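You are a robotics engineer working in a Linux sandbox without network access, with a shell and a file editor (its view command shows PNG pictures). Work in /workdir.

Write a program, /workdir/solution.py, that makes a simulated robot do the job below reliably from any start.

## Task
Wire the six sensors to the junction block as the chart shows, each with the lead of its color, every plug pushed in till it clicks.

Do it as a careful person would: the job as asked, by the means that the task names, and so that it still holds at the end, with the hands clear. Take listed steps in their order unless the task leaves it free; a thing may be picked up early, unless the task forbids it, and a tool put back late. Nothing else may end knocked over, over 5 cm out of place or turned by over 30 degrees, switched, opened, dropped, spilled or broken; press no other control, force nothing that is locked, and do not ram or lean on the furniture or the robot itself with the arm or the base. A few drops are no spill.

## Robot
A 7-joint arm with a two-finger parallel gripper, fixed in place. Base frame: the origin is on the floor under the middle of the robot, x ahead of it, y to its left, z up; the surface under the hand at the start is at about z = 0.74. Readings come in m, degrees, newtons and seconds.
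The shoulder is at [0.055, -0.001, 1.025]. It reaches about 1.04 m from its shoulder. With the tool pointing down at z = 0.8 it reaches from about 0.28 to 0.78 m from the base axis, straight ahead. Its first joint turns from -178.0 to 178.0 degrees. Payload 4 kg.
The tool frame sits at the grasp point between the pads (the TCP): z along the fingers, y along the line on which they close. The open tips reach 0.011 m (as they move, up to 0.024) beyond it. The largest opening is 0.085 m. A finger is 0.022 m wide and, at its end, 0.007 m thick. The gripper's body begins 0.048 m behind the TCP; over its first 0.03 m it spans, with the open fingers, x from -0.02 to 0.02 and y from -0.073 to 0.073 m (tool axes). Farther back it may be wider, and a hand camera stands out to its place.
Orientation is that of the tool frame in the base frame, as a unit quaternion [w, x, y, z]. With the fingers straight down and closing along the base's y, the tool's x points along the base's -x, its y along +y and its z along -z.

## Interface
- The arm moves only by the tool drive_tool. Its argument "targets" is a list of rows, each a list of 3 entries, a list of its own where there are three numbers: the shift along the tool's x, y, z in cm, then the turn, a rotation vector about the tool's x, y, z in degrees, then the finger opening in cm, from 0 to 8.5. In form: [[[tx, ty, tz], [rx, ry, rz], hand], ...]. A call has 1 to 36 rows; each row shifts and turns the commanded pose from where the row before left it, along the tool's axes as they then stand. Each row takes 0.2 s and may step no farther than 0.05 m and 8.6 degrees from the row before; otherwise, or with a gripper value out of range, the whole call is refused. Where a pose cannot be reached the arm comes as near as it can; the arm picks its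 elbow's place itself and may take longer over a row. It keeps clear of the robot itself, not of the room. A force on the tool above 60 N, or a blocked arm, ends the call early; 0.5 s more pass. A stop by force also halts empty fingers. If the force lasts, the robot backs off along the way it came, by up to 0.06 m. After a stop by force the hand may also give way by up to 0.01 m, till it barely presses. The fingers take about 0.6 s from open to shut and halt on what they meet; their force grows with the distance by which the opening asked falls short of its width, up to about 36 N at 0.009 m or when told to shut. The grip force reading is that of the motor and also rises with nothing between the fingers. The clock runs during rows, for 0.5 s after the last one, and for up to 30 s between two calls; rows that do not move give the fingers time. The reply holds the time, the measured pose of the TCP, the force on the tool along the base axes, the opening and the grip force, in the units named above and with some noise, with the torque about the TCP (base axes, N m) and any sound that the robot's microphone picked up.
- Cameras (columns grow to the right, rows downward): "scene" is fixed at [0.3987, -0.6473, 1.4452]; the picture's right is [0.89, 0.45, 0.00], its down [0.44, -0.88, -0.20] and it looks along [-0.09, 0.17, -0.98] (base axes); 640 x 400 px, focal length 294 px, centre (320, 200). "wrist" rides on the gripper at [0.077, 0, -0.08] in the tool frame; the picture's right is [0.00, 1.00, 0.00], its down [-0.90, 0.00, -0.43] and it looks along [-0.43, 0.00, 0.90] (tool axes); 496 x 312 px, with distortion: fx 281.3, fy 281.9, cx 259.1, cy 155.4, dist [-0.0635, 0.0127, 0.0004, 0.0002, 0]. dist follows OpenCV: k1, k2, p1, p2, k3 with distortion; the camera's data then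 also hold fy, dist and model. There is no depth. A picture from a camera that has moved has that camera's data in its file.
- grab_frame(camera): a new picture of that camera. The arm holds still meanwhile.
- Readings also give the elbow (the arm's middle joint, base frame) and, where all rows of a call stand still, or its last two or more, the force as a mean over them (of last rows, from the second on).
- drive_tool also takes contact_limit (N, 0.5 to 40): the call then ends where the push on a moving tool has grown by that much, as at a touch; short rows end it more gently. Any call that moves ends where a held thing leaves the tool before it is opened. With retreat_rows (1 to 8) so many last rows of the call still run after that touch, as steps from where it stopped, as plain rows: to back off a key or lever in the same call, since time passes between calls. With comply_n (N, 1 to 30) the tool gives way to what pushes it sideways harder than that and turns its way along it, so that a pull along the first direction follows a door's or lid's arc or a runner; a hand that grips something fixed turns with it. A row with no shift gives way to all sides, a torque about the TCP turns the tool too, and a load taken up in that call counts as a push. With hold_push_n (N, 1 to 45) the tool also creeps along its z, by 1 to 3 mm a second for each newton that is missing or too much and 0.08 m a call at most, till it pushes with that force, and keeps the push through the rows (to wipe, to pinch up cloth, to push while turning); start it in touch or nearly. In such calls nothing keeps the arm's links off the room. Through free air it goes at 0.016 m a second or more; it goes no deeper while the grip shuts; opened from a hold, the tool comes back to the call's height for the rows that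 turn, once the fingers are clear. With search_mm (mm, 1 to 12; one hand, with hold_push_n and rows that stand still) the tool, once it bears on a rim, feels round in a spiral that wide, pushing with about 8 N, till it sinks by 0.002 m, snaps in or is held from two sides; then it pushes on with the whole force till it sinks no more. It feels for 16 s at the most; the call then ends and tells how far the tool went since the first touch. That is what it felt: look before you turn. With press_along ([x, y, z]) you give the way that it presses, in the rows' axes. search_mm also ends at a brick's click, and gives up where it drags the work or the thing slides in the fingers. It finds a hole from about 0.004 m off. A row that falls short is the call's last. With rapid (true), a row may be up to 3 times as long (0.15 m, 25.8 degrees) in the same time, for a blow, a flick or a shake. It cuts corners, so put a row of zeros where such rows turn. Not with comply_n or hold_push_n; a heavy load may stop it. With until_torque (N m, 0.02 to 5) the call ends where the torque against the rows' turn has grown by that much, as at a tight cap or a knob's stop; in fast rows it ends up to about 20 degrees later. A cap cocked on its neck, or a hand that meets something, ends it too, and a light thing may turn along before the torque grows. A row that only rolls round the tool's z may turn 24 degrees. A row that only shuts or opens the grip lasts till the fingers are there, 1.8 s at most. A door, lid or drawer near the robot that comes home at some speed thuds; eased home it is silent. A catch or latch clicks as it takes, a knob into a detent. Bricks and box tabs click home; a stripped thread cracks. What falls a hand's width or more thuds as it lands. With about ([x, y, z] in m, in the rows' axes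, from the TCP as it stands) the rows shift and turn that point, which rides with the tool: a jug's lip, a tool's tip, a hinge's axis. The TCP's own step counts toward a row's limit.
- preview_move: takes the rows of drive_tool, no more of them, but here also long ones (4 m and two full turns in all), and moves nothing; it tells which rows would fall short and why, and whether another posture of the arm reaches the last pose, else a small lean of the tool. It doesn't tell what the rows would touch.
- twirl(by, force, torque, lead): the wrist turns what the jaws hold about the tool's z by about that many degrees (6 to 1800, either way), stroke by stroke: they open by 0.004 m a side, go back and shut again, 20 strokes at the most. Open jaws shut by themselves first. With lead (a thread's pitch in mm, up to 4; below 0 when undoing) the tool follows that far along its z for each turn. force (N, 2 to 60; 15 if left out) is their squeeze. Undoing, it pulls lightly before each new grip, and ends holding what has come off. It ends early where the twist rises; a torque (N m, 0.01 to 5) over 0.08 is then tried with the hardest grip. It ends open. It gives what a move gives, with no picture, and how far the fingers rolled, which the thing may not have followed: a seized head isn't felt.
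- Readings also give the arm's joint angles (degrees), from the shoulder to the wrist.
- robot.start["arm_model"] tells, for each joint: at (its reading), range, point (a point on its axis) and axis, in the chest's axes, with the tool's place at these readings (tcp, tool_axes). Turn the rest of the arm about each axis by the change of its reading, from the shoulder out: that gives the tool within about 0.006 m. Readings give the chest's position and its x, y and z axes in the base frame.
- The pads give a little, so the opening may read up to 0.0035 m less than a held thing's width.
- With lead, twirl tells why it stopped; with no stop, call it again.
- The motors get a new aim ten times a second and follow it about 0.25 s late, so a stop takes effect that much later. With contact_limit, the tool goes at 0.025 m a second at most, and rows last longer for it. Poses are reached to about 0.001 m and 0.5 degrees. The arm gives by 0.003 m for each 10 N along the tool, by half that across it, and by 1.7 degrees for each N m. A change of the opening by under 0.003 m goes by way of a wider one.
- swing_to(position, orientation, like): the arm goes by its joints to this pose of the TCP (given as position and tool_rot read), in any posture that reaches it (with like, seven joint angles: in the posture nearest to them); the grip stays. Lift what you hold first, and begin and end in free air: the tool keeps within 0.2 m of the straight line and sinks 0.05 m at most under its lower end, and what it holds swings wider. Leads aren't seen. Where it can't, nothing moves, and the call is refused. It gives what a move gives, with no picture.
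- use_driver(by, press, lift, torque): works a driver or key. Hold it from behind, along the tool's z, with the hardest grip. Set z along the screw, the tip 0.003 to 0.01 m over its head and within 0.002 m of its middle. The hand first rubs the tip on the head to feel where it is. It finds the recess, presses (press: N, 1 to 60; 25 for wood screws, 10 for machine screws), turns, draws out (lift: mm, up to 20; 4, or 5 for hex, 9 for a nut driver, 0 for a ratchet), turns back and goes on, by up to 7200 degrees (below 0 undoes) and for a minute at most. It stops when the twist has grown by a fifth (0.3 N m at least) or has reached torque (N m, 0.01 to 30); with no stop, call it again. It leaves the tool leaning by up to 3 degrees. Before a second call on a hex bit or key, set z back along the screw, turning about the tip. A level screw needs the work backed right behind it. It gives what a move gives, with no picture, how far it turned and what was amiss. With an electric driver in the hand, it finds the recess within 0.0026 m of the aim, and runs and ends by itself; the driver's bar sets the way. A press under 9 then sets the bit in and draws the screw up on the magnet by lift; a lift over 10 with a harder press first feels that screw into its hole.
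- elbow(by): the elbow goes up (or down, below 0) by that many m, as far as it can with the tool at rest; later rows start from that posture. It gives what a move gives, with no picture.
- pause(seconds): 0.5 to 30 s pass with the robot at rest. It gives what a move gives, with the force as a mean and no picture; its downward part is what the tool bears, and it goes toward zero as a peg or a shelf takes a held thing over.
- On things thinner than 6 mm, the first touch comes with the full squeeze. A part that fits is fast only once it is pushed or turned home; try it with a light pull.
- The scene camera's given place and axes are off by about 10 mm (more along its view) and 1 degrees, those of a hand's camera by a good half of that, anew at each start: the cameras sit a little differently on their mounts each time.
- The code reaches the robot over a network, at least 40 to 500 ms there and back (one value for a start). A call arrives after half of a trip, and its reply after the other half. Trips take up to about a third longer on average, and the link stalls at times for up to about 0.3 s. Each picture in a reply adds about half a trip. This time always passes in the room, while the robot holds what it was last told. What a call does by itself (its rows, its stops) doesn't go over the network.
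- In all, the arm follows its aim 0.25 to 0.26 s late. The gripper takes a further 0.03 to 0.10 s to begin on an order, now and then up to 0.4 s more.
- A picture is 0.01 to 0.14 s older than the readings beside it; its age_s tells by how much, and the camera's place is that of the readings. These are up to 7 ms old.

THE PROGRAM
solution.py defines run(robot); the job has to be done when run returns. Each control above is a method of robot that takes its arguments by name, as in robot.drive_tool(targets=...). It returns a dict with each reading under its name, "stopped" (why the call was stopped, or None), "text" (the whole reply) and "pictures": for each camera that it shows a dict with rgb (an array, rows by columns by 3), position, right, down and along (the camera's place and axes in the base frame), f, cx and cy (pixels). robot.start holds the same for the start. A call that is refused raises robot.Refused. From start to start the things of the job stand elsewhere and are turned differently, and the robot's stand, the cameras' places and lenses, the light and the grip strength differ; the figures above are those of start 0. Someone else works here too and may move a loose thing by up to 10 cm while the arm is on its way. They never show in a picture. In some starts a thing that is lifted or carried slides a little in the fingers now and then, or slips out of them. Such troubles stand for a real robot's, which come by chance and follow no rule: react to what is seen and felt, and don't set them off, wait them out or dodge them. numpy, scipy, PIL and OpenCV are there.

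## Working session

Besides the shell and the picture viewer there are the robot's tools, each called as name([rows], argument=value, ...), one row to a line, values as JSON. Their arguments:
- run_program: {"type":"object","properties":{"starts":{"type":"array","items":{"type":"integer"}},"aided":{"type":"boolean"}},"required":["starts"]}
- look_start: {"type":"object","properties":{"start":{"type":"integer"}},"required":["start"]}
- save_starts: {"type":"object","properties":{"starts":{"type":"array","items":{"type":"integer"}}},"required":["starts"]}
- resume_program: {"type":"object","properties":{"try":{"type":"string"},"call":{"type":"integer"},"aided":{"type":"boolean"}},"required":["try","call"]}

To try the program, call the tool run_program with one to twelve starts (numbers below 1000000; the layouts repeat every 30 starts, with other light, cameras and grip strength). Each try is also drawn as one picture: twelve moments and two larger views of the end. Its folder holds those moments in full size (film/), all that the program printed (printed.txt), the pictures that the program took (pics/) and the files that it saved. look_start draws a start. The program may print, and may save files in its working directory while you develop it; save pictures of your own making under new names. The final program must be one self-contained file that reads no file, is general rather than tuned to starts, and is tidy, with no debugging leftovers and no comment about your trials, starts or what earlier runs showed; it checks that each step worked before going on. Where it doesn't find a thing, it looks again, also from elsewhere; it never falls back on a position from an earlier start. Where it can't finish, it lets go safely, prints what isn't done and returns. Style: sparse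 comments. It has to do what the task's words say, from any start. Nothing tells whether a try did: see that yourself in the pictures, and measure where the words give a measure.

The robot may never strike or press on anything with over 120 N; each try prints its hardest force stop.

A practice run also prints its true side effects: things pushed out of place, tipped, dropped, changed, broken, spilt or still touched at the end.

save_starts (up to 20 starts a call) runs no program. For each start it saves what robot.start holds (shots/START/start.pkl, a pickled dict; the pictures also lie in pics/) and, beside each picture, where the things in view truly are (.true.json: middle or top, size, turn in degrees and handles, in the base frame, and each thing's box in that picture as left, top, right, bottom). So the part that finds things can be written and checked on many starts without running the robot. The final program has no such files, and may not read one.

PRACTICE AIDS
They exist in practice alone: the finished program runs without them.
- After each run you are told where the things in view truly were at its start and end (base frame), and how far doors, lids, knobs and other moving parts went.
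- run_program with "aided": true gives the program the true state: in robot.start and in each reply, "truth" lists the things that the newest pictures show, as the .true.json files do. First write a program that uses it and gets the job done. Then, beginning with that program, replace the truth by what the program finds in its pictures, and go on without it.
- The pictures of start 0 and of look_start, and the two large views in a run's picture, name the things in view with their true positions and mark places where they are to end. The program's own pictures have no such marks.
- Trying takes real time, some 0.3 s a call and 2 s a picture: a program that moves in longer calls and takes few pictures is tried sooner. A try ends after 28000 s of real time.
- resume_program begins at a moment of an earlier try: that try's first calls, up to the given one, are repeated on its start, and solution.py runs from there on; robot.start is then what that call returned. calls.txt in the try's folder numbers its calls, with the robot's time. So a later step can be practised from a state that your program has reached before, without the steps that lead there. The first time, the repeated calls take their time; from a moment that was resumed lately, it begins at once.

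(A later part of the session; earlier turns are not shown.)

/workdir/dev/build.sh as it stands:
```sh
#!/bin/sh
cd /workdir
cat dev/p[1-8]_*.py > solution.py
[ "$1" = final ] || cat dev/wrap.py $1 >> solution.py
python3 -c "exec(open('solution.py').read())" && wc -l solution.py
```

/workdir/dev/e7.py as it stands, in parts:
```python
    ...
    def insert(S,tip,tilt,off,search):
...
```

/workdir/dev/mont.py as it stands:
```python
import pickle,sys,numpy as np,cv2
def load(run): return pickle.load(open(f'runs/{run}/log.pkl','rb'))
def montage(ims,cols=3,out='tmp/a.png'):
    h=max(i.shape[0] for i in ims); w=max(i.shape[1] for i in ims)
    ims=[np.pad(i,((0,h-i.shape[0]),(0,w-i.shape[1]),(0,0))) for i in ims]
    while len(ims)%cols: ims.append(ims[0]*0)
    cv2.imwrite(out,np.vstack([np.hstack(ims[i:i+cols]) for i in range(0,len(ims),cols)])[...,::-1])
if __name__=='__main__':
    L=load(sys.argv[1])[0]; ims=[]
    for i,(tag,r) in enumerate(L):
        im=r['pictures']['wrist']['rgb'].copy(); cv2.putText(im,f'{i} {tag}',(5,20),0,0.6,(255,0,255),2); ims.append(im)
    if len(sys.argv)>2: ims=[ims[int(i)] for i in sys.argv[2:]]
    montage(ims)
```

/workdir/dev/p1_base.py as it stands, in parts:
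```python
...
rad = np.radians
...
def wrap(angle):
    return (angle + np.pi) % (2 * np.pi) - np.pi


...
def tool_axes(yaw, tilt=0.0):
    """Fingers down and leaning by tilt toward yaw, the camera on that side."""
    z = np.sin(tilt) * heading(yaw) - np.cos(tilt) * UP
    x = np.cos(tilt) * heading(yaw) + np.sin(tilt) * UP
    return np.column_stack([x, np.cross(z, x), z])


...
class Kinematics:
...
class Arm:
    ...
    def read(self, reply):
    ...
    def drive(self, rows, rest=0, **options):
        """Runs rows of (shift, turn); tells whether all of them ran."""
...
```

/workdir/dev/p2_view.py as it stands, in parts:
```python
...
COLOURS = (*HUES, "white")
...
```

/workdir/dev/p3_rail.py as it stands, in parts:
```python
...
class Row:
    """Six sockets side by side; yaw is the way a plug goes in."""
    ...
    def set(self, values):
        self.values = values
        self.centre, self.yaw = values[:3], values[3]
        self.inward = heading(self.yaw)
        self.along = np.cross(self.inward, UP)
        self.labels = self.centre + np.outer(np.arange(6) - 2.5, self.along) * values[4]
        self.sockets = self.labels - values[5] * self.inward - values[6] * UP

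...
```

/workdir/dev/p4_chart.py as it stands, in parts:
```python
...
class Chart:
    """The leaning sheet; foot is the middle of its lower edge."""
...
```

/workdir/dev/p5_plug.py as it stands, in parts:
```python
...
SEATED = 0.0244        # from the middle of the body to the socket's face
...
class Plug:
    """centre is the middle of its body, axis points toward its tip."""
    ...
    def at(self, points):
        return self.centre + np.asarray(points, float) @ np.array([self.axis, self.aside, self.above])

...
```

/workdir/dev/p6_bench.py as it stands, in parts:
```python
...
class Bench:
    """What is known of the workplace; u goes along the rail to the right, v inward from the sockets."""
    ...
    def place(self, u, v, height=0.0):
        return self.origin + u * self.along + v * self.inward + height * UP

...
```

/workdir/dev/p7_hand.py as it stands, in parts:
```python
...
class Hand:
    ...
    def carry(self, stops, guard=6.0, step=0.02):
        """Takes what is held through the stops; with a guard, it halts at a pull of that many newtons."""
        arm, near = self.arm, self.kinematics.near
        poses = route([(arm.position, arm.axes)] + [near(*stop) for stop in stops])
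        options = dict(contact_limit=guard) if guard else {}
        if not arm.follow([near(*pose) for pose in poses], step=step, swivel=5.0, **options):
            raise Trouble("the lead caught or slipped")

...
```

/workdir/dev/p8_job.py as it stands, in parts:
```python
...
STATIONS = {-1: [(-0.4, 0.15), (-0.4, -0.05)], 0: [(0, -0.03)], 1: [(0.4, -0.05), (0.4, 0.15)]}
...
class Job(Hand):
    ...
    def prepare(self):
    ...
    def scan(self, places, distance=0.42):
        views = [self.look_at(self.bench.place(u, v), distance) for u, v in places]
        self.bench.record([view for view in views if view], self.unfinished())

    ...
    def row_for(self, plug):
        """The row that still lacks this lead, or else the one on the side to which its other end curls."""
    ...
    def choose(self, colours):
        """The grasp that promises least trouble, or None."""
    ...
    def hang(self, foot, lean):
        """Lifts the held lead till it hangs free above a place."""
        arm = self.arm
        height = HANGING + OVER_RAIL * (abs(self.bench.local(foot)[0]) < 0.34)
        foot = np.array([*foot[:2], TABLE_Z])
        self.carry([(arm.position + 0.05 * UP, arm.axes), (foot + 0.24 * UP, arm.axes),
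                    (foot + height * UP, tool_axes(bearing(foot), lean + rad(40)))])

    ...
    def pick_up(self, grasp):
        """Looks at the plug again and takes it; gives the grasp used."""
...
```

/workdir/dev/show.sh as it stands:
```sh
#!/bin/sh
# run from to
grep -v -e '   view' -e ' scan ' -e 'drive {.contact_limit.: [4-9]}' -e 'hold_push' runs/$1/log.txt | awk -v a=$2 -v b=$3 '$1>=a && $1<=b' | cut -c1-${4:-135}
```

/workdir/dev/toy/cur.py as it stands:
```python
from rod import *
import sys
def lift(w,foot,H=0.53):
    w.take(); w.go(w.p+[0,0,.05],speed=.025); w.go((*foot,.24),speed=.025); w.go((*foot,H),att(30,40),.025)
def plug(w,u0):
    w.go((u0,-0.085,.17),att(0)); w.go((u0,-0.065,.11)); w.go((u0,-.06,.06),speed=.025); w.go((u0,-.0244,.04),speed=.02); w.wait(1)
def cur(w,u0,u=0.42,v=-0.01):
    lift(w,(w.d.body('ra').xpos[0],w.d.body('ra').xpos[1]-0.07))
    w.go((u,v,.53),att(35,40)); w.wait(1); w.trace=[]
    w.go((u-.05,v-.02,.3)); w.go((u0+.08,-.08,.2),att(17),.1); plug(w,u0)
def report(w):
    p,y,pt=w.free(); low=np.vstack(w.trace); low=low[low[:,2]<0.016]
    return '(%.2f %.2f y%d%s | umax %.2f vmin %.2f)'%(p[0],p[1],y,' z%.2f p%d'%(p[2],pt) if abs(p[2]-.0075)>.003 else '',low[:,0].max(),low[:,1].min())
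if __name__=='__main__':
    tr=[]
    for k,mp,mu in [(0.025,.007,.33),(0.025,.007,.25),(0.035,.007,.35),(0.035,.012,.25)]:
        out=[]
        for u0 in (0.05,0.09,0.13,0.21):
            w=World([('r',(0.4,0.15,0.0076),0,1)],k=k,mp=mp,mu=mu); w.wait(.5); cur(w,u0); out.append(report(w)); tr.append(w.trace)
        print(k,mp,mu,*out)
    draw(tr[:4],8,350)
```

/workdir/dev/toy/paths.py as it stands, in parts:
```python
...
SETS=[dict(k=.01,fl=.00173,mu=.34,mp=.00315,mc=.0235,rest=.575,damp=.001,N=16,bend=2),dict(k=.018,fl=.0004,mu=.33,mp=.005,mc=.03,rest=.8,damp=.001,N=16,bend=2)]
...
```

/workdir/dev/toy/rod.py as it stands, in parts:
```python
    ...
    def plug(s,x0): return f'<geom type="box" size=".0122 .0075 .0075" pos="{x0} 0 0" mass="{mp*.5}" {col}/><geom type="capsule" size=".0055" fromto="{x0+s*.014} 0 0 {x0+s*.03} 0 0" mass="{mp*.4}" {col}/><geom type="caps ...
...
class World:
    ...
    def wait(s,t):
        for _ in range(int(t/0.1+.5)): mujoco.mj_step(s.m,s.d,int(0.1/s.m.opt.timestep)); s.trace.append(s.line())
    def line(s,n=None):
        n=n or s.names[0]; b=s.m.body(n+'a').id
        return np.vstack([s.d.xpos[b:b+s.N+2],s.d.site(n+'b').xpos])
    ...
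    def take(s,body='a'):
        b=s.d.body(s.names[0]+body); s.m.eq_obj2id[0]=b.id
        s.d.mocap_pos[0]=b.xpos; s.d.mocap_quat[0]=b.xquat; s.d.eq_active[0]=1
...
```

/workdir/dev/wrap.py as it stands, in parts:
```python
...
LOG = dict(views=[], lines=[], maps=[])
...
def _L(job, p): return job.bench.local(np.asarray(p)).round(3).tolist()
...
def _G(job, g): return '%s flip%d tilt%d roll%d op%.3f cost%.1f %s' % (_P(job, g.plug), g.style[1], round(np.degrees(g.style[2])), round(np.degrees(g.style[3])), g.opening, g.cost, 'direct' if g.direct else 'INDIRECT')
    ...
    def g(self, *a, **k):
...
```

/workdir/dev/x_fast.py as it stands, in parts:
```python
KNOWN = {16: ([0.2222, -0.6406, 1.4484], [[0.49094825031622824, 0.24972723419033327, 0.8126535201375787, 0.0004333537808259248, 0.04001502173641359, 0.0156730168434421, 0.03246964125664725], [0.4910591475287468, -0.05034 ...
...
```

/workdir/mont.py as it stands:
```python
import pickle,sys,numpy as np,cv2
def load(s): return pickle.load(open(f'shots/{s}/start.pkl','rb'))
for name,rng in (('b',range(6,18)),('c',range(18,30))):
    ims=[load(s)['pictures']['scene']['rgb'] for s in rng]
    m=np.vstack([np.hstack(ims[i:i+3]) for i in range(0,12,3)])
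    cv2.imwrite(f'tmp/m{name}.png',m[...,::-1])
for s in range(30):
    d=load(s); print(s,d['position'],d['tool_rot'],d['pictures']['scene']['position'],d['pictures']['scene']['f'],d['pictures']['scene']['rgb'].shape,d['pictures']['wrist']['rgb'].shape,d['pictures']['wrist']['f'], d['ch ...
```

```bash
cd /workdir; for s in 4 19 25; do grep WIRE runs/022_start$s/log.txt | cut -c1-60 | tail -4; done; head -3 runs/022_start4/calls.txt | cut -c1-200; python3 - <<'E'
import sys,glob; sys.path.insert(0,'dev')
from mont import *
import cv2
montage([cv2.resize(cv2.imread(f'shots/{s}/pics/000_scene.png')[...,::-1].copy(),None,fx=0.6,fy=0.6,interpolation=cv2.INTER_AREA) for s in (4,19,25,1,16,22)],3)
E
cp tmp/a.png tmp/b.png
```

```text
 811.9 WIRE green[-0.271, 0.333, 0.007] y-45 p0 b0.84 n0.60 
 912.0 WIRE green[-0.434, 0.039, 0.007] y33 p0 b0.89 n0.66 f
1136.7 WIRE red[0.423, 0.182, 0.007] y-12 p0 b0.93 n0.72 fli
1220.9 WIRE red[0.399, -0.014, 0.007] y-25 p0 b0.92 n0.73 fl
 751.4 WIRE blue[-0.34, 0.223, 0.007] y20 p0 b0.90 n0.61 fli
 868.4 WIRE blue[0.425, -0.007, 0.007] y-39 p0 b0.93 n0.70 f
 938.5 WIRE white[0.576, 0.18, 0.007] y-100 p0 b0.86 n0.87 f
1019.8 WIRE white[0.507, 0.017, 0.007] y-87 p0 b0.85 n0.72 f
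 814.9 WIRE green[-0.503, 0.157, 0.007] y-11 p0 b0.89 n0.81 
 901.7 WIRE green[-0.455, 0.01, 0.007] y34 p0 b0.90 n0.80 fl
 981.9 WIRE white[0.351, 0.239, 0.007] y31 p0 b0.91 n0.82 fl
1078.7 WIRE white[0.42, -0.011, 0.007] y-37 p0 b0.86 n0.77 f
1 1.6 s drive_tool
2 9.9 s swing_to
3 10.8 s drive_tool
```

View /workdir/tmp/b.png

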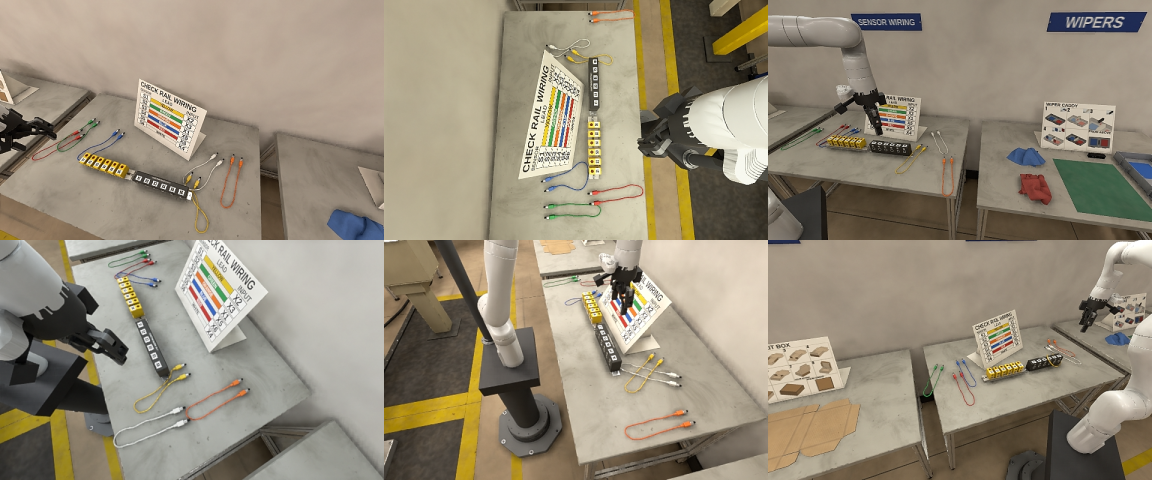

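```bash
cd /workdir; awk '$2>975 && $2<990' runs/022_start25/calls.txt; awk '$2>1130 && $2<1140' runs/022_start4/calls.txt; python3 - <<'E'
import pickle,numpy as np
def conv(x):
    if isinstance(x,dict): return {k:conv(v) for k,v in x.items()}
    return np.asarray(x).tolist()
M={s:conv(pickle.load(open(f'shots/{s}/start.pkl','rb'))['arm_model']) for s in (4,25,19)}
open('dev/x_model.py','w').write('''
MODELS = %r
_kin = Kinematics.__init__
Kinematics.__init__ = lambda self, start: _kin(self, dict(start, arm_model=start.get('arm_model') or MODELS[KEY]))
def _prepare(self):
    _, values, chart, mount, self.wiring = KNOWN[KEY]
    rows = [Row('S', [0, 0, 0], 0), Row('X', [0, 0, 0], 0)]
    [r.set(np.array(v)) for r, v in zip(rows, values)]
    self.bench, self.mount = Bench(rows, Chart(*chart)), np.array(mount)
    LOG.update(mount=self.mount, rows=[r.values for r in rows], chart=(self.bench.chart.foot, self.bench.chart.yaw), wiring=self.wiring)
    for c, k in DONE:
        socket, inward = self.socket(c, k); self.bench.seated[c, k] = Plug(c, socket - SEATED * inward, inward)
Job.prepare = _prepare
'''%M)
E
cat > dev/x_land.py <<'E'
KEY, COL, SIDE_ = 25, 'white', 1
DONE = [(c, k) for c in COLOURS for k in 'SX' if c != COL]
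PATHS = dict(
    P1=lambda u0: [(.36,.04,.55,35,40),(.355,.035,.48,35,40),(.33,-.03,.385,35,35),(.30,-.09,.3,35,30),(u0+.04,-.11,.18,17,0)],
    P2=lambda u0: [(.38,.04,.55,0,40),(.38,.04,.48,0,40),(.35,-.03,.385,0,35),(.32,-.09,.3,0,30),(u0+.04,-.11,.18,0,0)],
    P3=lambda u0: [(.37,.02,.55,35,40),(.37,.02,.48,35,40),(.325,-.03,.405,35,35),(.28,-.08,.33,35,30),(u0,-.11,.18,17,0)],
    P5=lambda u0: [(.37,.04,.55,20,15),(.37,.04,.48,20,15),(.34,-.02,.385,20,15),(.30,-.08,.3,20,10),(u0+.04,-.11,.18,10,0)])
def _work(self):
    self.prepare(); b, arm, side = self.bench, self.arm, SIDE_
    self.scan(STATIONS[side]); g = self.pick_up(self.choose([COL])); lean = g.style[2]; print(_G(self, g), self.row_for(g.plug))
    def free(yaw=False):
        r = self.robot.grab_frame(camera='scene')
        T = [t for t in r['truth'] if t['name'] == COL + ' plug' and np.linalg.norm(np.array(t['centre']) - arm.position) > 0.04]
        return ' '.join('(%d %d %d' % tuple(np.array(_L(self, t['centre'])) * [side * 1000, 1000, 1000]) + (' y%d' % int(side * np.degrees(wrap(b.yaw - rad(t['yaw'] + 90)))) if yaw else '') + ')' for t in T) or '?'
    def P(u, v, h, yaw, pitch): return b.place(side * u, v, h), tool_axes(b.yaw + side * rad(yaw), lean + rad(pitch))
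    def go(stops, step=0.012):
        try: self.carry(stops, None, step)
        except Trouble: print('short')
    self.hang(g.plug.at([-0.07, 0, 0]), lean)
    for name, u0 in product(PATHS, (0.13, 0.25, 0.17)):
        path = PATHS[name](u0); out = []
        if arm.position[2] < 1.1: go([P(0.33, -0.06, 0.35, 10, 20)], 0.03)
        for k, q in enumerate(path):
            go([P(*q)], 0.012 if k else 0.02)
            if k == 0: arm.drive([], rest=6)
            out.append(free())
        go([P(u0, -0.075, 0.12, 0, 0)], 0.02)
        print(name, u0, *out, free(True))
Job.work = _work
Job.let_go = lambda s: None
Job.rise = (lambda f: lambda s, *a: None if s.held else f(s, *a))(Job.rise)
E
dev/build.sh "dev/x_fast.py dev/x_model.py dev/x_land.py"
```

```text
358 976.7 s drive_tool
359 978.4 s drive_tool
360 978.7 s grab_frame
361 980.9 s drive_tool
362 981.9 s drive_tool
363 982.1 s grab_frame
364 988.5 s swing_to
365 989.5 s drive_tool
366 989.8 s grab_frame
439 1130.1 s grab_frame
440 1132.9 s swing_to
441 1133.8 s drive_tool
442 1133.9 s grab_frame
443 1135.8 s drive_tool
444 1136.7 s drive_tool
445 1136.8 s grab_frame
1782 solution.py
```

resume_program(try="022_start25", call=363, aided=true)

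```text
start 25: the program ran to its end; ended at 1357 s after 188 calls; force stops 0; side effects: cw white lead a is still touched; picture: runs/027_start25/film.png
truly, at the start (base frame, m): yellow lead middle [0.583, 0.105, 0.744]; yellow plug middle [0.688, 0.19, 0.747], turned -66.0 degrees; yellow plug middle [0.707, 0.149, 0.747], turned -66.0 degrees; green lead middle [0.044, 0.75, 0.743]; green plug middle [0.141, 0.843, 0.747], turned -56.0 degrees; green plug middle [0.167, 0.806, 0.747], turned -56.0 degrees; orange lead middle [0.699, -0.138, 0.743]; orange plug middle [0.752, -0.016, 0.747], turned -33.0 degrees; orange plug middle [0.79, -0.04, 0.747], turned -33.0 degrees; blue lead middle [0.257, 0.611, 0.744]; blue plug middle [0.376, 0.668, 0.747], turned -69.0 degrees; blue plug middle [0.392, 0.626, 0.747], turned -69.0 degrees; red lead middle [0.225, 0.675, 0.743]; red plug middle [0.312, 0.777, 0.747], turned -50.0 degrees; red plug middle [0.341, 0.742, 0.747], turned -50.0 degrees; white lead middle [0.817, 0.129, 0.743]
truly, at the end (base frame, m): yellow lead middle [0.278, 0.322, 0.766]; yellow plug middle [0.457, 0.259, 0.78], turned -46.0 degrees; green lead middle [0.305, 0.292, 0.771]; green plug middle [0.485, 0.231, 0.781], turned -45.0 degrees; orange lead middle [0.279, 0.293, 0.766]; orange plug middle [0.428, 0.288, 0.78], turned -46.0 degrees; blue lead middle [0.366, 0.236, 0.765]; blue plug middle [0.542, 0.174, 0.781], turned -45.0 degrees; blue plug middle [0.301, 0.414, 0.78], turned -44.0 degrees; red lead middle [0.388, 0.206, 0.773]; red plug middle [0.57, 0.146, 0.78], turned -45.0 degrees; red plug middle [0.33, 0.386, 0.78], turned -45.0 degrees; white lead middle [0.528, 0.055, 0.76]; white plug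 middle [0.488, 0.177, 0.839], turned -44.0 degrees; white plug middle [0.715, 0.087, 0.748], turned -72.0 degrees; wiring chart middle [0.635, 0.474, 0.873], turned -50.0 degrees
white[0.351, 0.239, 0.007] y32 p0 b0.90 n0.81 flip1 tilt40 roll0 op0.026 cost1.3 direct X
P1 0.13 ? ? ? (353 61 12) ? (301 68 8 y8)
P1 0.25 ? ? ? (356 34 8) ? (345 18 8 y-4)
P1 0.17 ? ? ? (368 37 8) (366 36 8) (350 30 8 y15)
P2 0.13 ? ? ? (416 37 8) ? (386 30 8 y36)
P2 0.25 ? ? ? (402 43 8) ? (381 21 8 y4)
P2 0.17 ? ? ? (443 46 8) ? (418 35 8 y33)
P3 0.13 ? ? ? ? ? (372 26 8 y31)
P3 0.25 ? ? ? ? ? (407 22 8 y-151)
P3 0.17 ? ? ? ? ? (374 46 8 y22)
P5 0.13 ? ? ? ? ? (415 39 8 y44)
P5 0.25 ? ? ? ? ? (434 30 8 y-153)
P5 0.17 ? ? ? ? ? (394 42 8 y27)
Not wired: the white lead
cpu 7 views 5 1022.0  []
```

```bash
cd /workdir; sed -i "s/^KEY, COL, SIDE_ = .*/KEY, COL, SIDE_ = 4, 'red', 1/" dev/x_land.py; python3 - <<'E'
s=open('/workdir/dev/x_land.py').read()
s=s.replace("PATHS = dict(\n","PATHS = dict(\n    P0=lambda u0: [(.40,-.01,.55,35,40),(.39,-.014,.48,35,40),(.37,-.022,.385,35,40),(.35,-.03,.3,35,40),(u0+.08,-.08,.2,17,0)],\n")
open('/workdir/dev/x_land.py','w').write(s)
E
dev/build.sh "dev/x_fast.py dev/x_model.py dev/x_land.py"
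```

```text
1783 solution.py
```

resume_program(try="022_start4", call=445, aided=true)

```text
start 4: the program ran to its end; ended at 1603 s after 226 calls; force stops 0; side effects: cw red lead a is still touched; picture: runs/028_start4/film.png
truly, at the start (base frame, m): yellow lead middle [0.099, -0.56, 0.744]; yellow plug middle [0.221, -0.59, 0.747], turned -150.0 degrees; yellow plug middle [0.182, -0.612, 0.747], turned -150.0 degrees; green lead middle [0.743, -0.093, 0.745]; green plug middle [0.83, -0.194, 0.747], turned -151.0 degrees; green plug middle [0.79, -0.216, 0.747], turned -151.0 degrees; orange lead middle [0.094, -0.744, 0.743]; orange plug middle [0.192, -0.835, 0.747], turned -143.0 degrees; orange plug middle [0.156, -0.862, 0.747], turned -143.0 degrees; blue lead middle [0.609, -0.203, 0.743]; blue plug middle [0.664, -0.316, 0.747], turned -149.0 degrees; blue plug middle [0.625, -0.339, 0.747], turned -149.0 degrees; red lead middle [0.73, 0.011, 0.743]; red plug middle [0.78, -0.113, 0.747], turned -167.0 degrees; red plug middle [0.736, -0.123, 0.747], turned -167.0 degrees; white lead middle [0.206, -0.637, 0.745]
truly, at the end (base frame, m): yellow lead middle [0.094, -0.398, 0.75]; yellow plug middle [0.258, -0.386, 0.779], turned -134.0 degrees; yellow plug middle [0.018, -0.541, 0.747], turned 131.0 degrees; green lead middle [0.702, -0.223, 0.743]; green plug middle [0.828, -0.214, 0.747], turned -101.0 degrees; green plug middle [0.833, -0.282, 0.748], turned -109.0 degrees; orange lead middle [0.109, -0.782, 0.743]; orange plug middle [0.184, -0.877, 0.747], turned -160.0 degrees; orange plug middle [0.179, -0.904, 0.747], turned -146.0 degrees; blue lead middle [0.452, -0.069, 0.752]; blue plug middle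 [0.644, -0.009, 0.748], turned -65.0 degrees; red lead middle [0.048, -0.404, 0.769]; red plug middle [0.168, -0.407, 0.841], turned -44.0 degrees; red plug middle [0.077, -0.576, 0.749], turned -137.0 degrees; white lead middle [0.041, -0.416, 0.751]; white plug middle [0.202, -0.443, 0.78], turned -134.0 degrees
red[0.4, 0.03, 0.007] y-37 p0 b0.94 n0.86 flip1 tilt0 roll0 op0.026 cost0.0 direct X
P0 0.13 (479 -3 85) (436 -20 28) ? ? (417 -16 9) (399 -13 9 y34)
P0 0.25 (423 2 78) (412 -5 27) ? (404 -20 9) ? (392 -20 8 y1)
P0 0.17 (386 -49 80) (383 -65 27) ? (375 -78 13) (375 -78 13) (366 -72 8 y16)
P1 0.13 ? ? (360 12 10) (359 12 8) (356 12 10) (342 14 9 y19)
P1 0.25 (419 -20 83) ? ? (380 6 10) (380 7 10) (371 8 9 y5)
P1 0.17 (362 7 80) ? (363 2 12) (366 10 10) (368 10 11) (368 9 9 y1)
P2 0.13 (346 -18 81) (351 -21 29) ? (344 20 10) (392 9 12) (413 -1 8 y49)
P2 0.25 (328 -11 82) (355 13 28) ? (351 -7 10) (350 -6 11) (344 -5 9 y-1)
P2 0.17 (363 14 76) (366 9 28) ? (359 -11 8) (358 -10 11) (350 -9 9 y8)
P3 0.13 ? (378 -14 27) ? (367 -29 11) (373 -29 11) (372 -29 11 y25)
P3 0.25 ? (366 -1 27) ? (351 -23 9) (351 -22 10) (344 -22 9 y2)
P3 0.17 ? ? ? (369 -21 10) (364 -19 11) (362 -20 10 y10)
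P5 0.13 (383 8 83) (381 -6 29) ? (373 -29 11) (380 -30 12) (379 -31 11 y20)
P5 0.25 (385 7 80) (380 -7 29) ? (373 -29 10) (373 -29 11) (367 -29 11 y3)
P5 0.17 (383 7 81) (371 9 28) ? (363 -15 9) (353 -13 9) (353 -13 9 y2)
Not wired: the red lead
cpu 4 views 4 1228.0  []
```

```bash
cd /workdir; for t in 498 1188; do dev/show.sh 026_start46 $((t-45)) $((t+40)) 330 | cut -c1-330; echo; done; dev/show.sh 026_start41 690 695 400; dev/show.sh 026_start37 830 1160 140
```

```text
 468.0 WIRE green[-0.523, 0.018, 0.007] y6 p0 b0.83 n0.71 flip1 tilt10 roll0 op0.026 cost0.3 direct []
 483.4  sight green[-0.522, 0.019, 0.007] y6 p0 b0.90 n0.75
 483.4  take green[-0.522, 0.019, 0.007] y6 p0 b0.90 n0.75 flip1 tilt10 roll0 op0.026 cost0.3 direct
 490.6  took 0.0149 c[-0.5, 0.0, 19.6] pitch10.0 yaw-0.0 off [ 0.3  0.  -0.1]
 498.5 !! TROUBLE in carry the lead caught or slipped | stopped in row 13: the held thing left the tool; the commanded pose is now the measured one | w 0.0 [-0.518, -0.029, 0.187] 
 521.4 WIRE red[-0.421, 0.257, 0.007] y-8 p0 b0.89 n0.61 flip1 tilt30 roll9 op0.026 cost2.0 direct []

1165.8 WIRE white[0.465, 0.239, 0.007] y61 p0 b0.88 n0.63 flip1 tilt0 roll-9 op0.026 cost1.0 direct []
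1176.2  sight white[0.466, 0.238, 0.007] y60 p0 b0.91 n0.80
1176.2  take white[0.466, 0.238, 0.007] y60 p0 b0.91 n0.80 flip1 tilt0 roll-9 op0.026 cost1.0 direct
1185.0  took 0.0152 c[-0.4, -0.0, 21.7] pitch-0.2 yaw0.0 off [0.7 0.1 1.2]
1188.6 !! TROUBLE in carry the lead caught or slipped | stopped in row 6: the held thing left the tool; the commanded pose is now the measured one | w 0.0002 [0.468, 0.233, 0.089] 
1217.9 WIRE white[0.47, 0.23, 0.007] y66 p0 b0.87 n0.64 flip1 tilt0 roll-9 op0.026 cost1.0 direct []

 693.1 !! TROUBLE in carry the lead caught or slipped | stopped in row 31: the force on the tool changed by as much as was asked; the commanded pose now lies on the row's line, as far along as the tool got | w 0.0147 [0.311, -0.063, 0.407] 
 842.3 !! TROUBLE in sight the plug is not where it was | None | w 0.0264 [0.439, 0.22, 0.104] 
 869.4 WIRE red[-0.42, 0.197, 0.007] y-14 p0 b0.93 n0.89 crowded flip1 tilt40 roll16 op0.026 cost6.5 INDIRECT []
 883.6  sight red[-0.42, 0.197, 0.007] y-14 p0 b0.92 n0.92 crowded
 883.6  take red[-0.42, 0.197, 0.007] y-14 p0 b0.92 n0.92 crowded flip1 tilt40 roll16 op0.026 cost6.5 INDIRECT
 891.8  took 0.0164 c[-7.2, 0.0, 26.7] pitch39.9 yaw-0.0 off [0.3 0.2 0.6]
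 930.4  laid [-0.45, -0.04, 0.0]
 952.1  set down [-0.3, 0.16, 0.0]
 959.4 WIRE red[-0.3, 0.161, 0.007] y-24 p0 b0.93 n0.81 flip1 tilt0 roll0 op0.026 cost0.0 direct []
 969.6  sight red[-0.3, 0.161, 0.007] y-24 p0 b0.94 n0.87
 969.6  take red[-0.3, 0.161, 0.007] y-24 p0 b0.94 n0.87 flip1 tilt0 roll0 op0.026 cost0.0 direct
 977.8  took 0.0151 c[-0.3, 0.0, 19.4] pitch-0.1 yaw0.0 off [ 0.5 -0.1  1. ]
1021.6  laid [-0.45, -0.04, 0.0]
1031.7  refit c[-3.9, 0.0, 19.9] pitch-1.2 yaw-0.7 0.0148
1034.1  refit c[-5.3, 0.0, 20.2] pitch-1.5 yaw-0.9 0.0148
1050.8  pushed False [] off [-0.6 -2.  -1.5]
1058.0 RESEAT ('red', 'S')
1058.0  take red[-0.09, -0.026, 0.04] y0 p0 b0.00 n0.00 flip1 tilt0 roll0 op0.026 cost0.0 INDIRECT
1066.1  took 0.0152 c[-0.1, -0.0, 19.3] pitch0.2 yaw-0.0 off [-0.  -0.3  0.8]
1075.8  pushed True ['snap'] off [-0.3  7.1  2.9]
1086.8 WIRE red[-0.367, -0.019, 0.007] y46 p0 b0.92 n0.76 flip1 tilt0 roll0 op0.026 cost0.0 direct ['S']
1095.9  sight red[-0.368, -0.019, 0.007] y46 p0 b0.94 n0.81
1095.9  take red[-0.368, -0.019, 0.007] y46 p0 b0.94 n0.81 flip1 tilt0 roll0 op0.026 cost0.0 direct
1102.1  took 0.0146 c[0.3, 0.0, 18.7] pitch-0.1 yaw-0.0 off [-0.5 -0.   0.4]
1140.5  refit c[-0.3, -0.1, 18.9] pitch-1.8 yaw0.1 0.0146
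1148.8  pushed True ['snap'] off [0.  0.6 1.7]
```

```bash
cd /workdir/dev/toy; cat > lifts.py <<'E'
from paths import *
def trial(a):
    kw,path=a
    w=World([('r',(0.4,0.15,0.0076),0,1)],**kw); w.wait(.3); w.take(); w.trace=[]; f0=w.free()[0]; k0=w.line()[:,1].min()
    for b,h,pitch in path: w.go((0.4,0.15-b,h),att(0,pitch),.04)
    w.wait(2); tips=np.array([l[-1] for l in w.trace]); on=tips[tips[:,2]<0.036]-f0; low=np.vstack(w.trace); low=low[low[:,2]<0.012]
    return 'fwd %.2f back %.2f side %.2f %.2f kinkback %.2f swing %.3f'%(on[:,1].max(),-on[:,1].min(),on[:,0].min(),on[:,0].max(),k0-low[:,1].min(),np.ptp(tips[-18:,:2],axis=0).max()/2),w.trace
L=[[(0,.05,0),(.07,.24,0),(.07,.55,30)],[(0,.05,0),(.07,.15,0),(.13,.24,0),(.05,.55,30)],[(0,.04,0),(.05,.12,0),(.15,.24,10),(.12,.36,20),(.03,.55,30)],[(0,.05,0),(.12,.2,0),(.06,.55,30)]]
if __name__=='__main__':
    R=Pool(2).map(trial,[(kw,p) for p in L for kw in SETS])
    for i in range(len(L)): print(R[2*i][0],'|',R[2*i+1][0])
E
python3 lifts.py
```

```text
fwd 0.02 back 0.09 side -0.01 0.03 kinkback -0.00 swing 0.007 | fwd 0.01 back 0.13 side -0.00 0.02 kinkback -0.00 swing 0.002
fwd 0.00 back 0.08 side -0.00 0.04 kinkback 0.01 swing 0.007 | fwd 0.00 back 0.13 side -0.00 0.02 kinkback 0.01 swing 0.003
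fwd 0.00 back 0.08 side -0.00 0.04 kinkback 0.02 swing 0.005 | fwd 0.00 back 0.11 side -0.00 0.03 kinkback 0.01 swing 0.002
fwd 0.00 back 0.09 side -0.01 0.04 kinkback 0.02 swing 0.006 | fwd 0.00 back 0.13 side -0.00 0.02 kinkback 0.02 swing 0.002
```

```bash
cd /workdir; python3 - <<'E'
import pickle
print(pickle.load(open('shots/4/start.pkl','rb'))['arm_model']['range'])
E
grep '   view' runs/026_start31/log.txt | sed -n '14,26p'; cat runs/02[26]*/log.txt | grep ' take ' | grep -v 'b0.00' | grep -o 'flip.* roll[-0-9]*\|INDIRECT' | sort | uniq -c | sort -rn | tr '\n' ';'; cat dev/sub.py; cat dev/p2_view.py | sed -n 1,159p
```

```text
[[-175.0, 175.0], [-126.0, 126.0], [-175.0, 175.0], [2.0, 145.0], [-175.0, 175.0], [-117.0, 117.0], [-175.0, 175.0]]
 104.1    view 13 scan/work [-95, 5, 1, 106, -7, 44, 15]
 107.1    view 14 scan/work [-82, 25, -1, 79, -3, 51, 8]
 116.2    view 15 sight/pick_up [-82, 51, -4, 57, 3, 72, 30]
 118.3    view 16 sight/pick_up [-74, 46, -4, 73, 3, 62, 21]
 177.4    view 17 refit_held/line_up [-60, 30, -3, 117, 3, 34, 10]
 193.2    view 18 scan/wire [-86, 12, 16, 98, -11, 47, 17]
 196.7    view 19 sight/pick_up [-93, 38, 23, 85, -16, 60, -6]
 198.8    view 20 sight/pick_up [-84, 45, 23, 78, -18, 61, -16]
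 247.0    view 21 refit_held/line_up [-16, 36, -7, 102, 6, 42, -40]
 264.9    view 22 scan/wire [-91, 5, 5, 106, -7, 45, 15]
 267.9    view 23 scan/wire [-82, 25, -1, 79, -3, 51, 8]
 275.4    view 24 view_chart/pick_up [-28, -20, 9, 125, 19, 26, -20]
 282.4    view 25 sight/pick_up [-26, 40, 1, 79, -1, 61, -59]
     93 flip1 tilt0 roll0;     19 flip1 tilt10 roll0;      9 flip1 tilt20 roll9;      7 flip1 tilt20 roll0;      6 INDIRECT;      4 flip1 tilt40 roll0;      4 flip1 tilt0 roll16;      4 flip1 tilt0 roll-9;      3 flip1 tilt10 roll9;      3 flip1 tilt10 roll-16;      2 flip1 tilt40 roll16;      2 flip1 tilt30 roll9;      2 flip1 tilt30 roll0;      2 flip1 tilt20 roll-9;      2 flip1 tilt10 roll-9;      2 flip1 tilt0 roll9;      2 flip1 tilt0 roll-16;      2 flip1 tilt-10 roll16;      1 flip1 tilt40 roll9;      1 flip1 tilt30 roll16;      1 flip1 tilt20 roll-16;      1 flip-1 tilt40 roll16;def sub(f,*pairs):
    s=open(f'/workdir/dev/{f}').read()
    for a,b in zip(pairs[::2],pairs[1::2]):
        if isinstance(a,tuple):
            i=s.index(a[0]); j=s.index(a[1],i+1) if a[1] else len(s); s=s[:i]+b+s[j:]
        else:
            assert s.count(a)==1,(f,a,s.count(a)); s=s.replace(a,b)
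    open(f'/workdir/dev/{f}','w').write(s)


# ------------------------------------------------------------------ camera

CAMERA_IN_TOOL = np.array([0.077, 0.0, -0.08])
CAMERA_LEAN = rad(25.45)
CAMERA_AXES = turn([0, -CAMERA_LEAN, 0]) @ turn([0, 0, np.pi / 2])


class View:
    """A picture of the hand camera with its pose, set right by the mount's error."""

    def __init__(self, picture, tcp, mount, opening):
        self.rgb = np.asarray(picture["rgb"])
        self.opening = opening
        u, _, vt = np.linalg.svd(np.column_stack([picture["right"], picture["down"], picture["along"]]))
        self.given_axes = u @ vt
        self.tcp, self.tool = np.array(tcp, float), self.given_axes @ CAMERA_AXES.T
        self.focal = np.array([picture["f"], picture.get("fy", picture["f"])])
        self.centre = np.array([picture["cx"], picture["cy"]])
        self.dist = np.array(picture.get("dist", np.zeros(5)), float)
        self.correct(mount)

    def correct(self, mount):
        self.position = self.tcp + self.tool @ (CAMERA_IN_TOOL + mount[:3])
        self.axes = self.given_axes @ turn(mount[3:6])

    def project(self, points):
        q = (np.asarray(points) - self.position) @ self.axes
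        depth = np.maximum(q[..., 2], 1e-3)
        x, y = np.clip(q[..., 0] / depth, -1.6, 1.6), np.clip(q[..., 1] / depth, -1.6, 1.6)
        k1, k2, p1, p2, k3 = self.dist
        r2 = x * x + y * y
        gain = 1 + r2 * (k1 + r2 * (k2 + r2 * k3))
        u = x * gain + 2 * p1 * x * y + p2 * (r2 + 2 * x * x)
        v = y * gain + p1 * (r2 + 2 * y * y) + 2 * p2 * x * y
        return np.stack([u, v], -1) * self.focal + self.centre

    def rays(self, pixels):
        K = np.array([[self.focal[0], 0, self.centre[0]], [0, self.focal[1], self.centre[1]], [0, 0, 1]])
        pixels = np.asarray(pixels, float)
        xy = cv2.undistortPoints(pixels.reshape(-1, 1, 2), K, self.dist).reshape(pixels.shape)
        return np.concatenate([xy, np.ones(xy.shape[:-1] + (1,))], -1) @ self.axes.T

    def on_level(self, pixels, z):
        rays = self.rays(pixels)
        return self.position + rays * (z - self.position[2]) / rays[..., 2:]

    def sample(self, image, points, border=0):
        uv = self.project(points).astype(np.float32)
        return cv2.remap(image, uv[..., 0], uv[..., 1], cv2.INTER_LINEAR, borderValue=(border,) * 3)

    def unhidden(self):
        """1 where the picture shows the room and not the fingers."""
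        mask = np.ones(self.rgb.shape[:2], np.float32)
        for side, sections in product((-1, 1), (slice(0, 3), slice(2, 5))):
            self.blank(mask, self.tcp + finger(self.opening, side)[sections].reshape(-1, 3) @ self.tool.T)
        return cv2.erode(mask, np.ones((7, 7)))

    def sort_colours(self, solids=()):
        """Maps each tint, leaving out the fingers and the known things that look like it."""
        unhidden = self.unhidden()
        self.clear = {name: unhidden.copy() for name in (*COLOURS, "black", "table")}
        for solid in solids:
            mask = np.ones_like(unhidden)
            self.blank(mask, solid.corners)
            for name in (*solid.looks, "table"):
                self.clear[name] *= cv2.erode(mask, np.ones((3, 3)))
        maps = tints(self.rgb, table_colour(self.rgb[self.clear["table"] > 0] if self.clear["table"].any() else self.rgb[0]))
        self.maps = {name: image * self.clear[name] for name, image in maps.items()}

    def shows(self, points):
        return self.sample(self.clear["table"], np.reshape(points, (1, -1, 3))).min() > 0.99

    def blank(self, mask, corners):
        """Clears a convex thing's outline in the mask."""
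        steps = np.linspace(0, 1, 7)[:, None, None, None]
        points = (corners[:, None] * steps + corners[None] * (1 - steps)).reshape(-1, 3)
        points = points[(points - self.position) @ self.axes[:, 2] > 0.01]
        if len(points) > 2:
            cv2.fillConvexPoly(mask, cv2.convexHull(np.round(self.project(points)).astype(np.int32)), 0)


def grid(centre, across, along, size, step):
    """Points of a plane: columns go along `across`, rows along `along`."""
    a, b = ((np.arange(2 * n + 1) - n) * step for n in np.round(np.array(size) / step / 2).astype(int))
    return centre + a[None, :, None] * across + b[:, None, None] * along


def pose_to_see(point, yaw, tilt, distance, above=rad(8)):
    """The tool pose that has the point a little above the middle of the picture."""
    R = tool_axes(yaw, tilt)
    lean = CAMERA_LEAN - above
    return point - R @ (CAMERA_IN_TOOL + distance * np.array([-np.sin(lean), 0, np.cos(lean)])), R


def peak(score):
    """Column, row (to a fraction, from the middle) and height of the highest point."""
    i, j = np.unravel_index(np.argmax(score), score.shape)
    place = []
    for line, k in ((score[i], j), (score[:, j], i)):
        shift = 0.0
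        if 0 < k < len(line) - 1:
            shift = 0.5 * (line[k + 1] - line[k - 1]) / max(2 * line[k] - line[k - 1] - line[k + 1], 1e-9)
        place.append(k + shift - (len(line) - 1) / 2)
    return place[0], place[1], float(score[i, j])


def correlate(channels, seen, patterns, mask, least=0.6):
    """Normalised correlation of a pattern with the seen part of a picture, at every place."""
    def total(image, kernel):
        return cv2.filter2D(image.astype(np.float32), -1, kernel.astype(np.float32), borderType=cv2.BORDER_CONSTANT)

    count = np.maximum(total(seen, mask), 1.0)
    both = spread = contrast = 0
    for image, pattern in zip(channels, patterns):
        a, b = total(image * seen, mask), total(seen, pattern * mask)
        both = both + total(image * seen, pattern * mask) - a * b / count
        spread = spread + total(image * image * seen, mask) - a * a / count
        contrast = contrast + total(seen, pattern * pattern * mask) - b * b / count
    score = both / np.sqrt((np.maximum(spread, 0) + 1e-3 * count) * np.maximum(contrast, 1e-3))
    share = count / mask.sum()
    return np.where(share > least, score * share ** 0.25, -1.0)


# ----------------------------------------------------------------- colours

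HUES = {"red": (-25, 11, 0.77), "orange": (11, 36, 1.1), "yellow": (36, 75, 1.0),
        "green": (100, 175, 0.58), "blue": (195, 255, 0.84)}   # from, to (degrees), usual chroma
COLOURS = (*HUES, "white")


def ramp(x, low, high):
    return np.clip((x - low) / (high - low), 0, 1)


def tints(rgb, grey):
    """For each colour, black and bare table, how much each pixel looks like it beside the given grey."""
    image = rgb.astype(np.float32) / grey.astype(np.float32)
    top, bottom = image.max(2), image.min(2)
    hue = (cv2.cvtColor(image / 8, cv2.COLOR_RGB2HSV)[..., 0] + 60) % 360 - 60
    saturation = (top - bottom) / np.maximum(top, 0.5)
    vivid = ramp(saturation, 0.15, 0.4)
    maps = {name: vivid * ramp(top - bottom, 0.15 * chroma, 0.7 * chroma) * ramp(hue, low - 3, low + 3) * ramp(hue, high + 3, high - 3)
            for name, (low, high, chroma) in HUES.items()}
    plain = np.where((vivid > 0.3) | (top < 0.6), 1.0, bottom)
    around = cv2.medianBlur(np.clip(100 * plain, 80, 255).astype(np.uint8), 61) / np.float32(100)
    maps["white"] = ramp(bottom / around, 1.05, 1.35) * (1 - vivid)
    maps["black"] = ramp(top / np.minimum(around, 1), 0.75, 0.25)
    maps["table"] = ramp(saturation, 0.2, 0.1) * ramp(top, 0.4, 0.55) * (1 - maps["white"])
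    return maps


def table_colour(pixels):
    """The usual shade among the light and weakly coloured pixels."""
    pixels = pixels.astype(np.float32)
    top, bottom = pixels.max(1), pixels.min(1)
    plain = pixels[(bottom > 0.62 * top) & (top > 0.5 * np.percentile(top, 75))]
    return np.maximum(np.median(plain if len(plain) else pixels, 0), 1)
```

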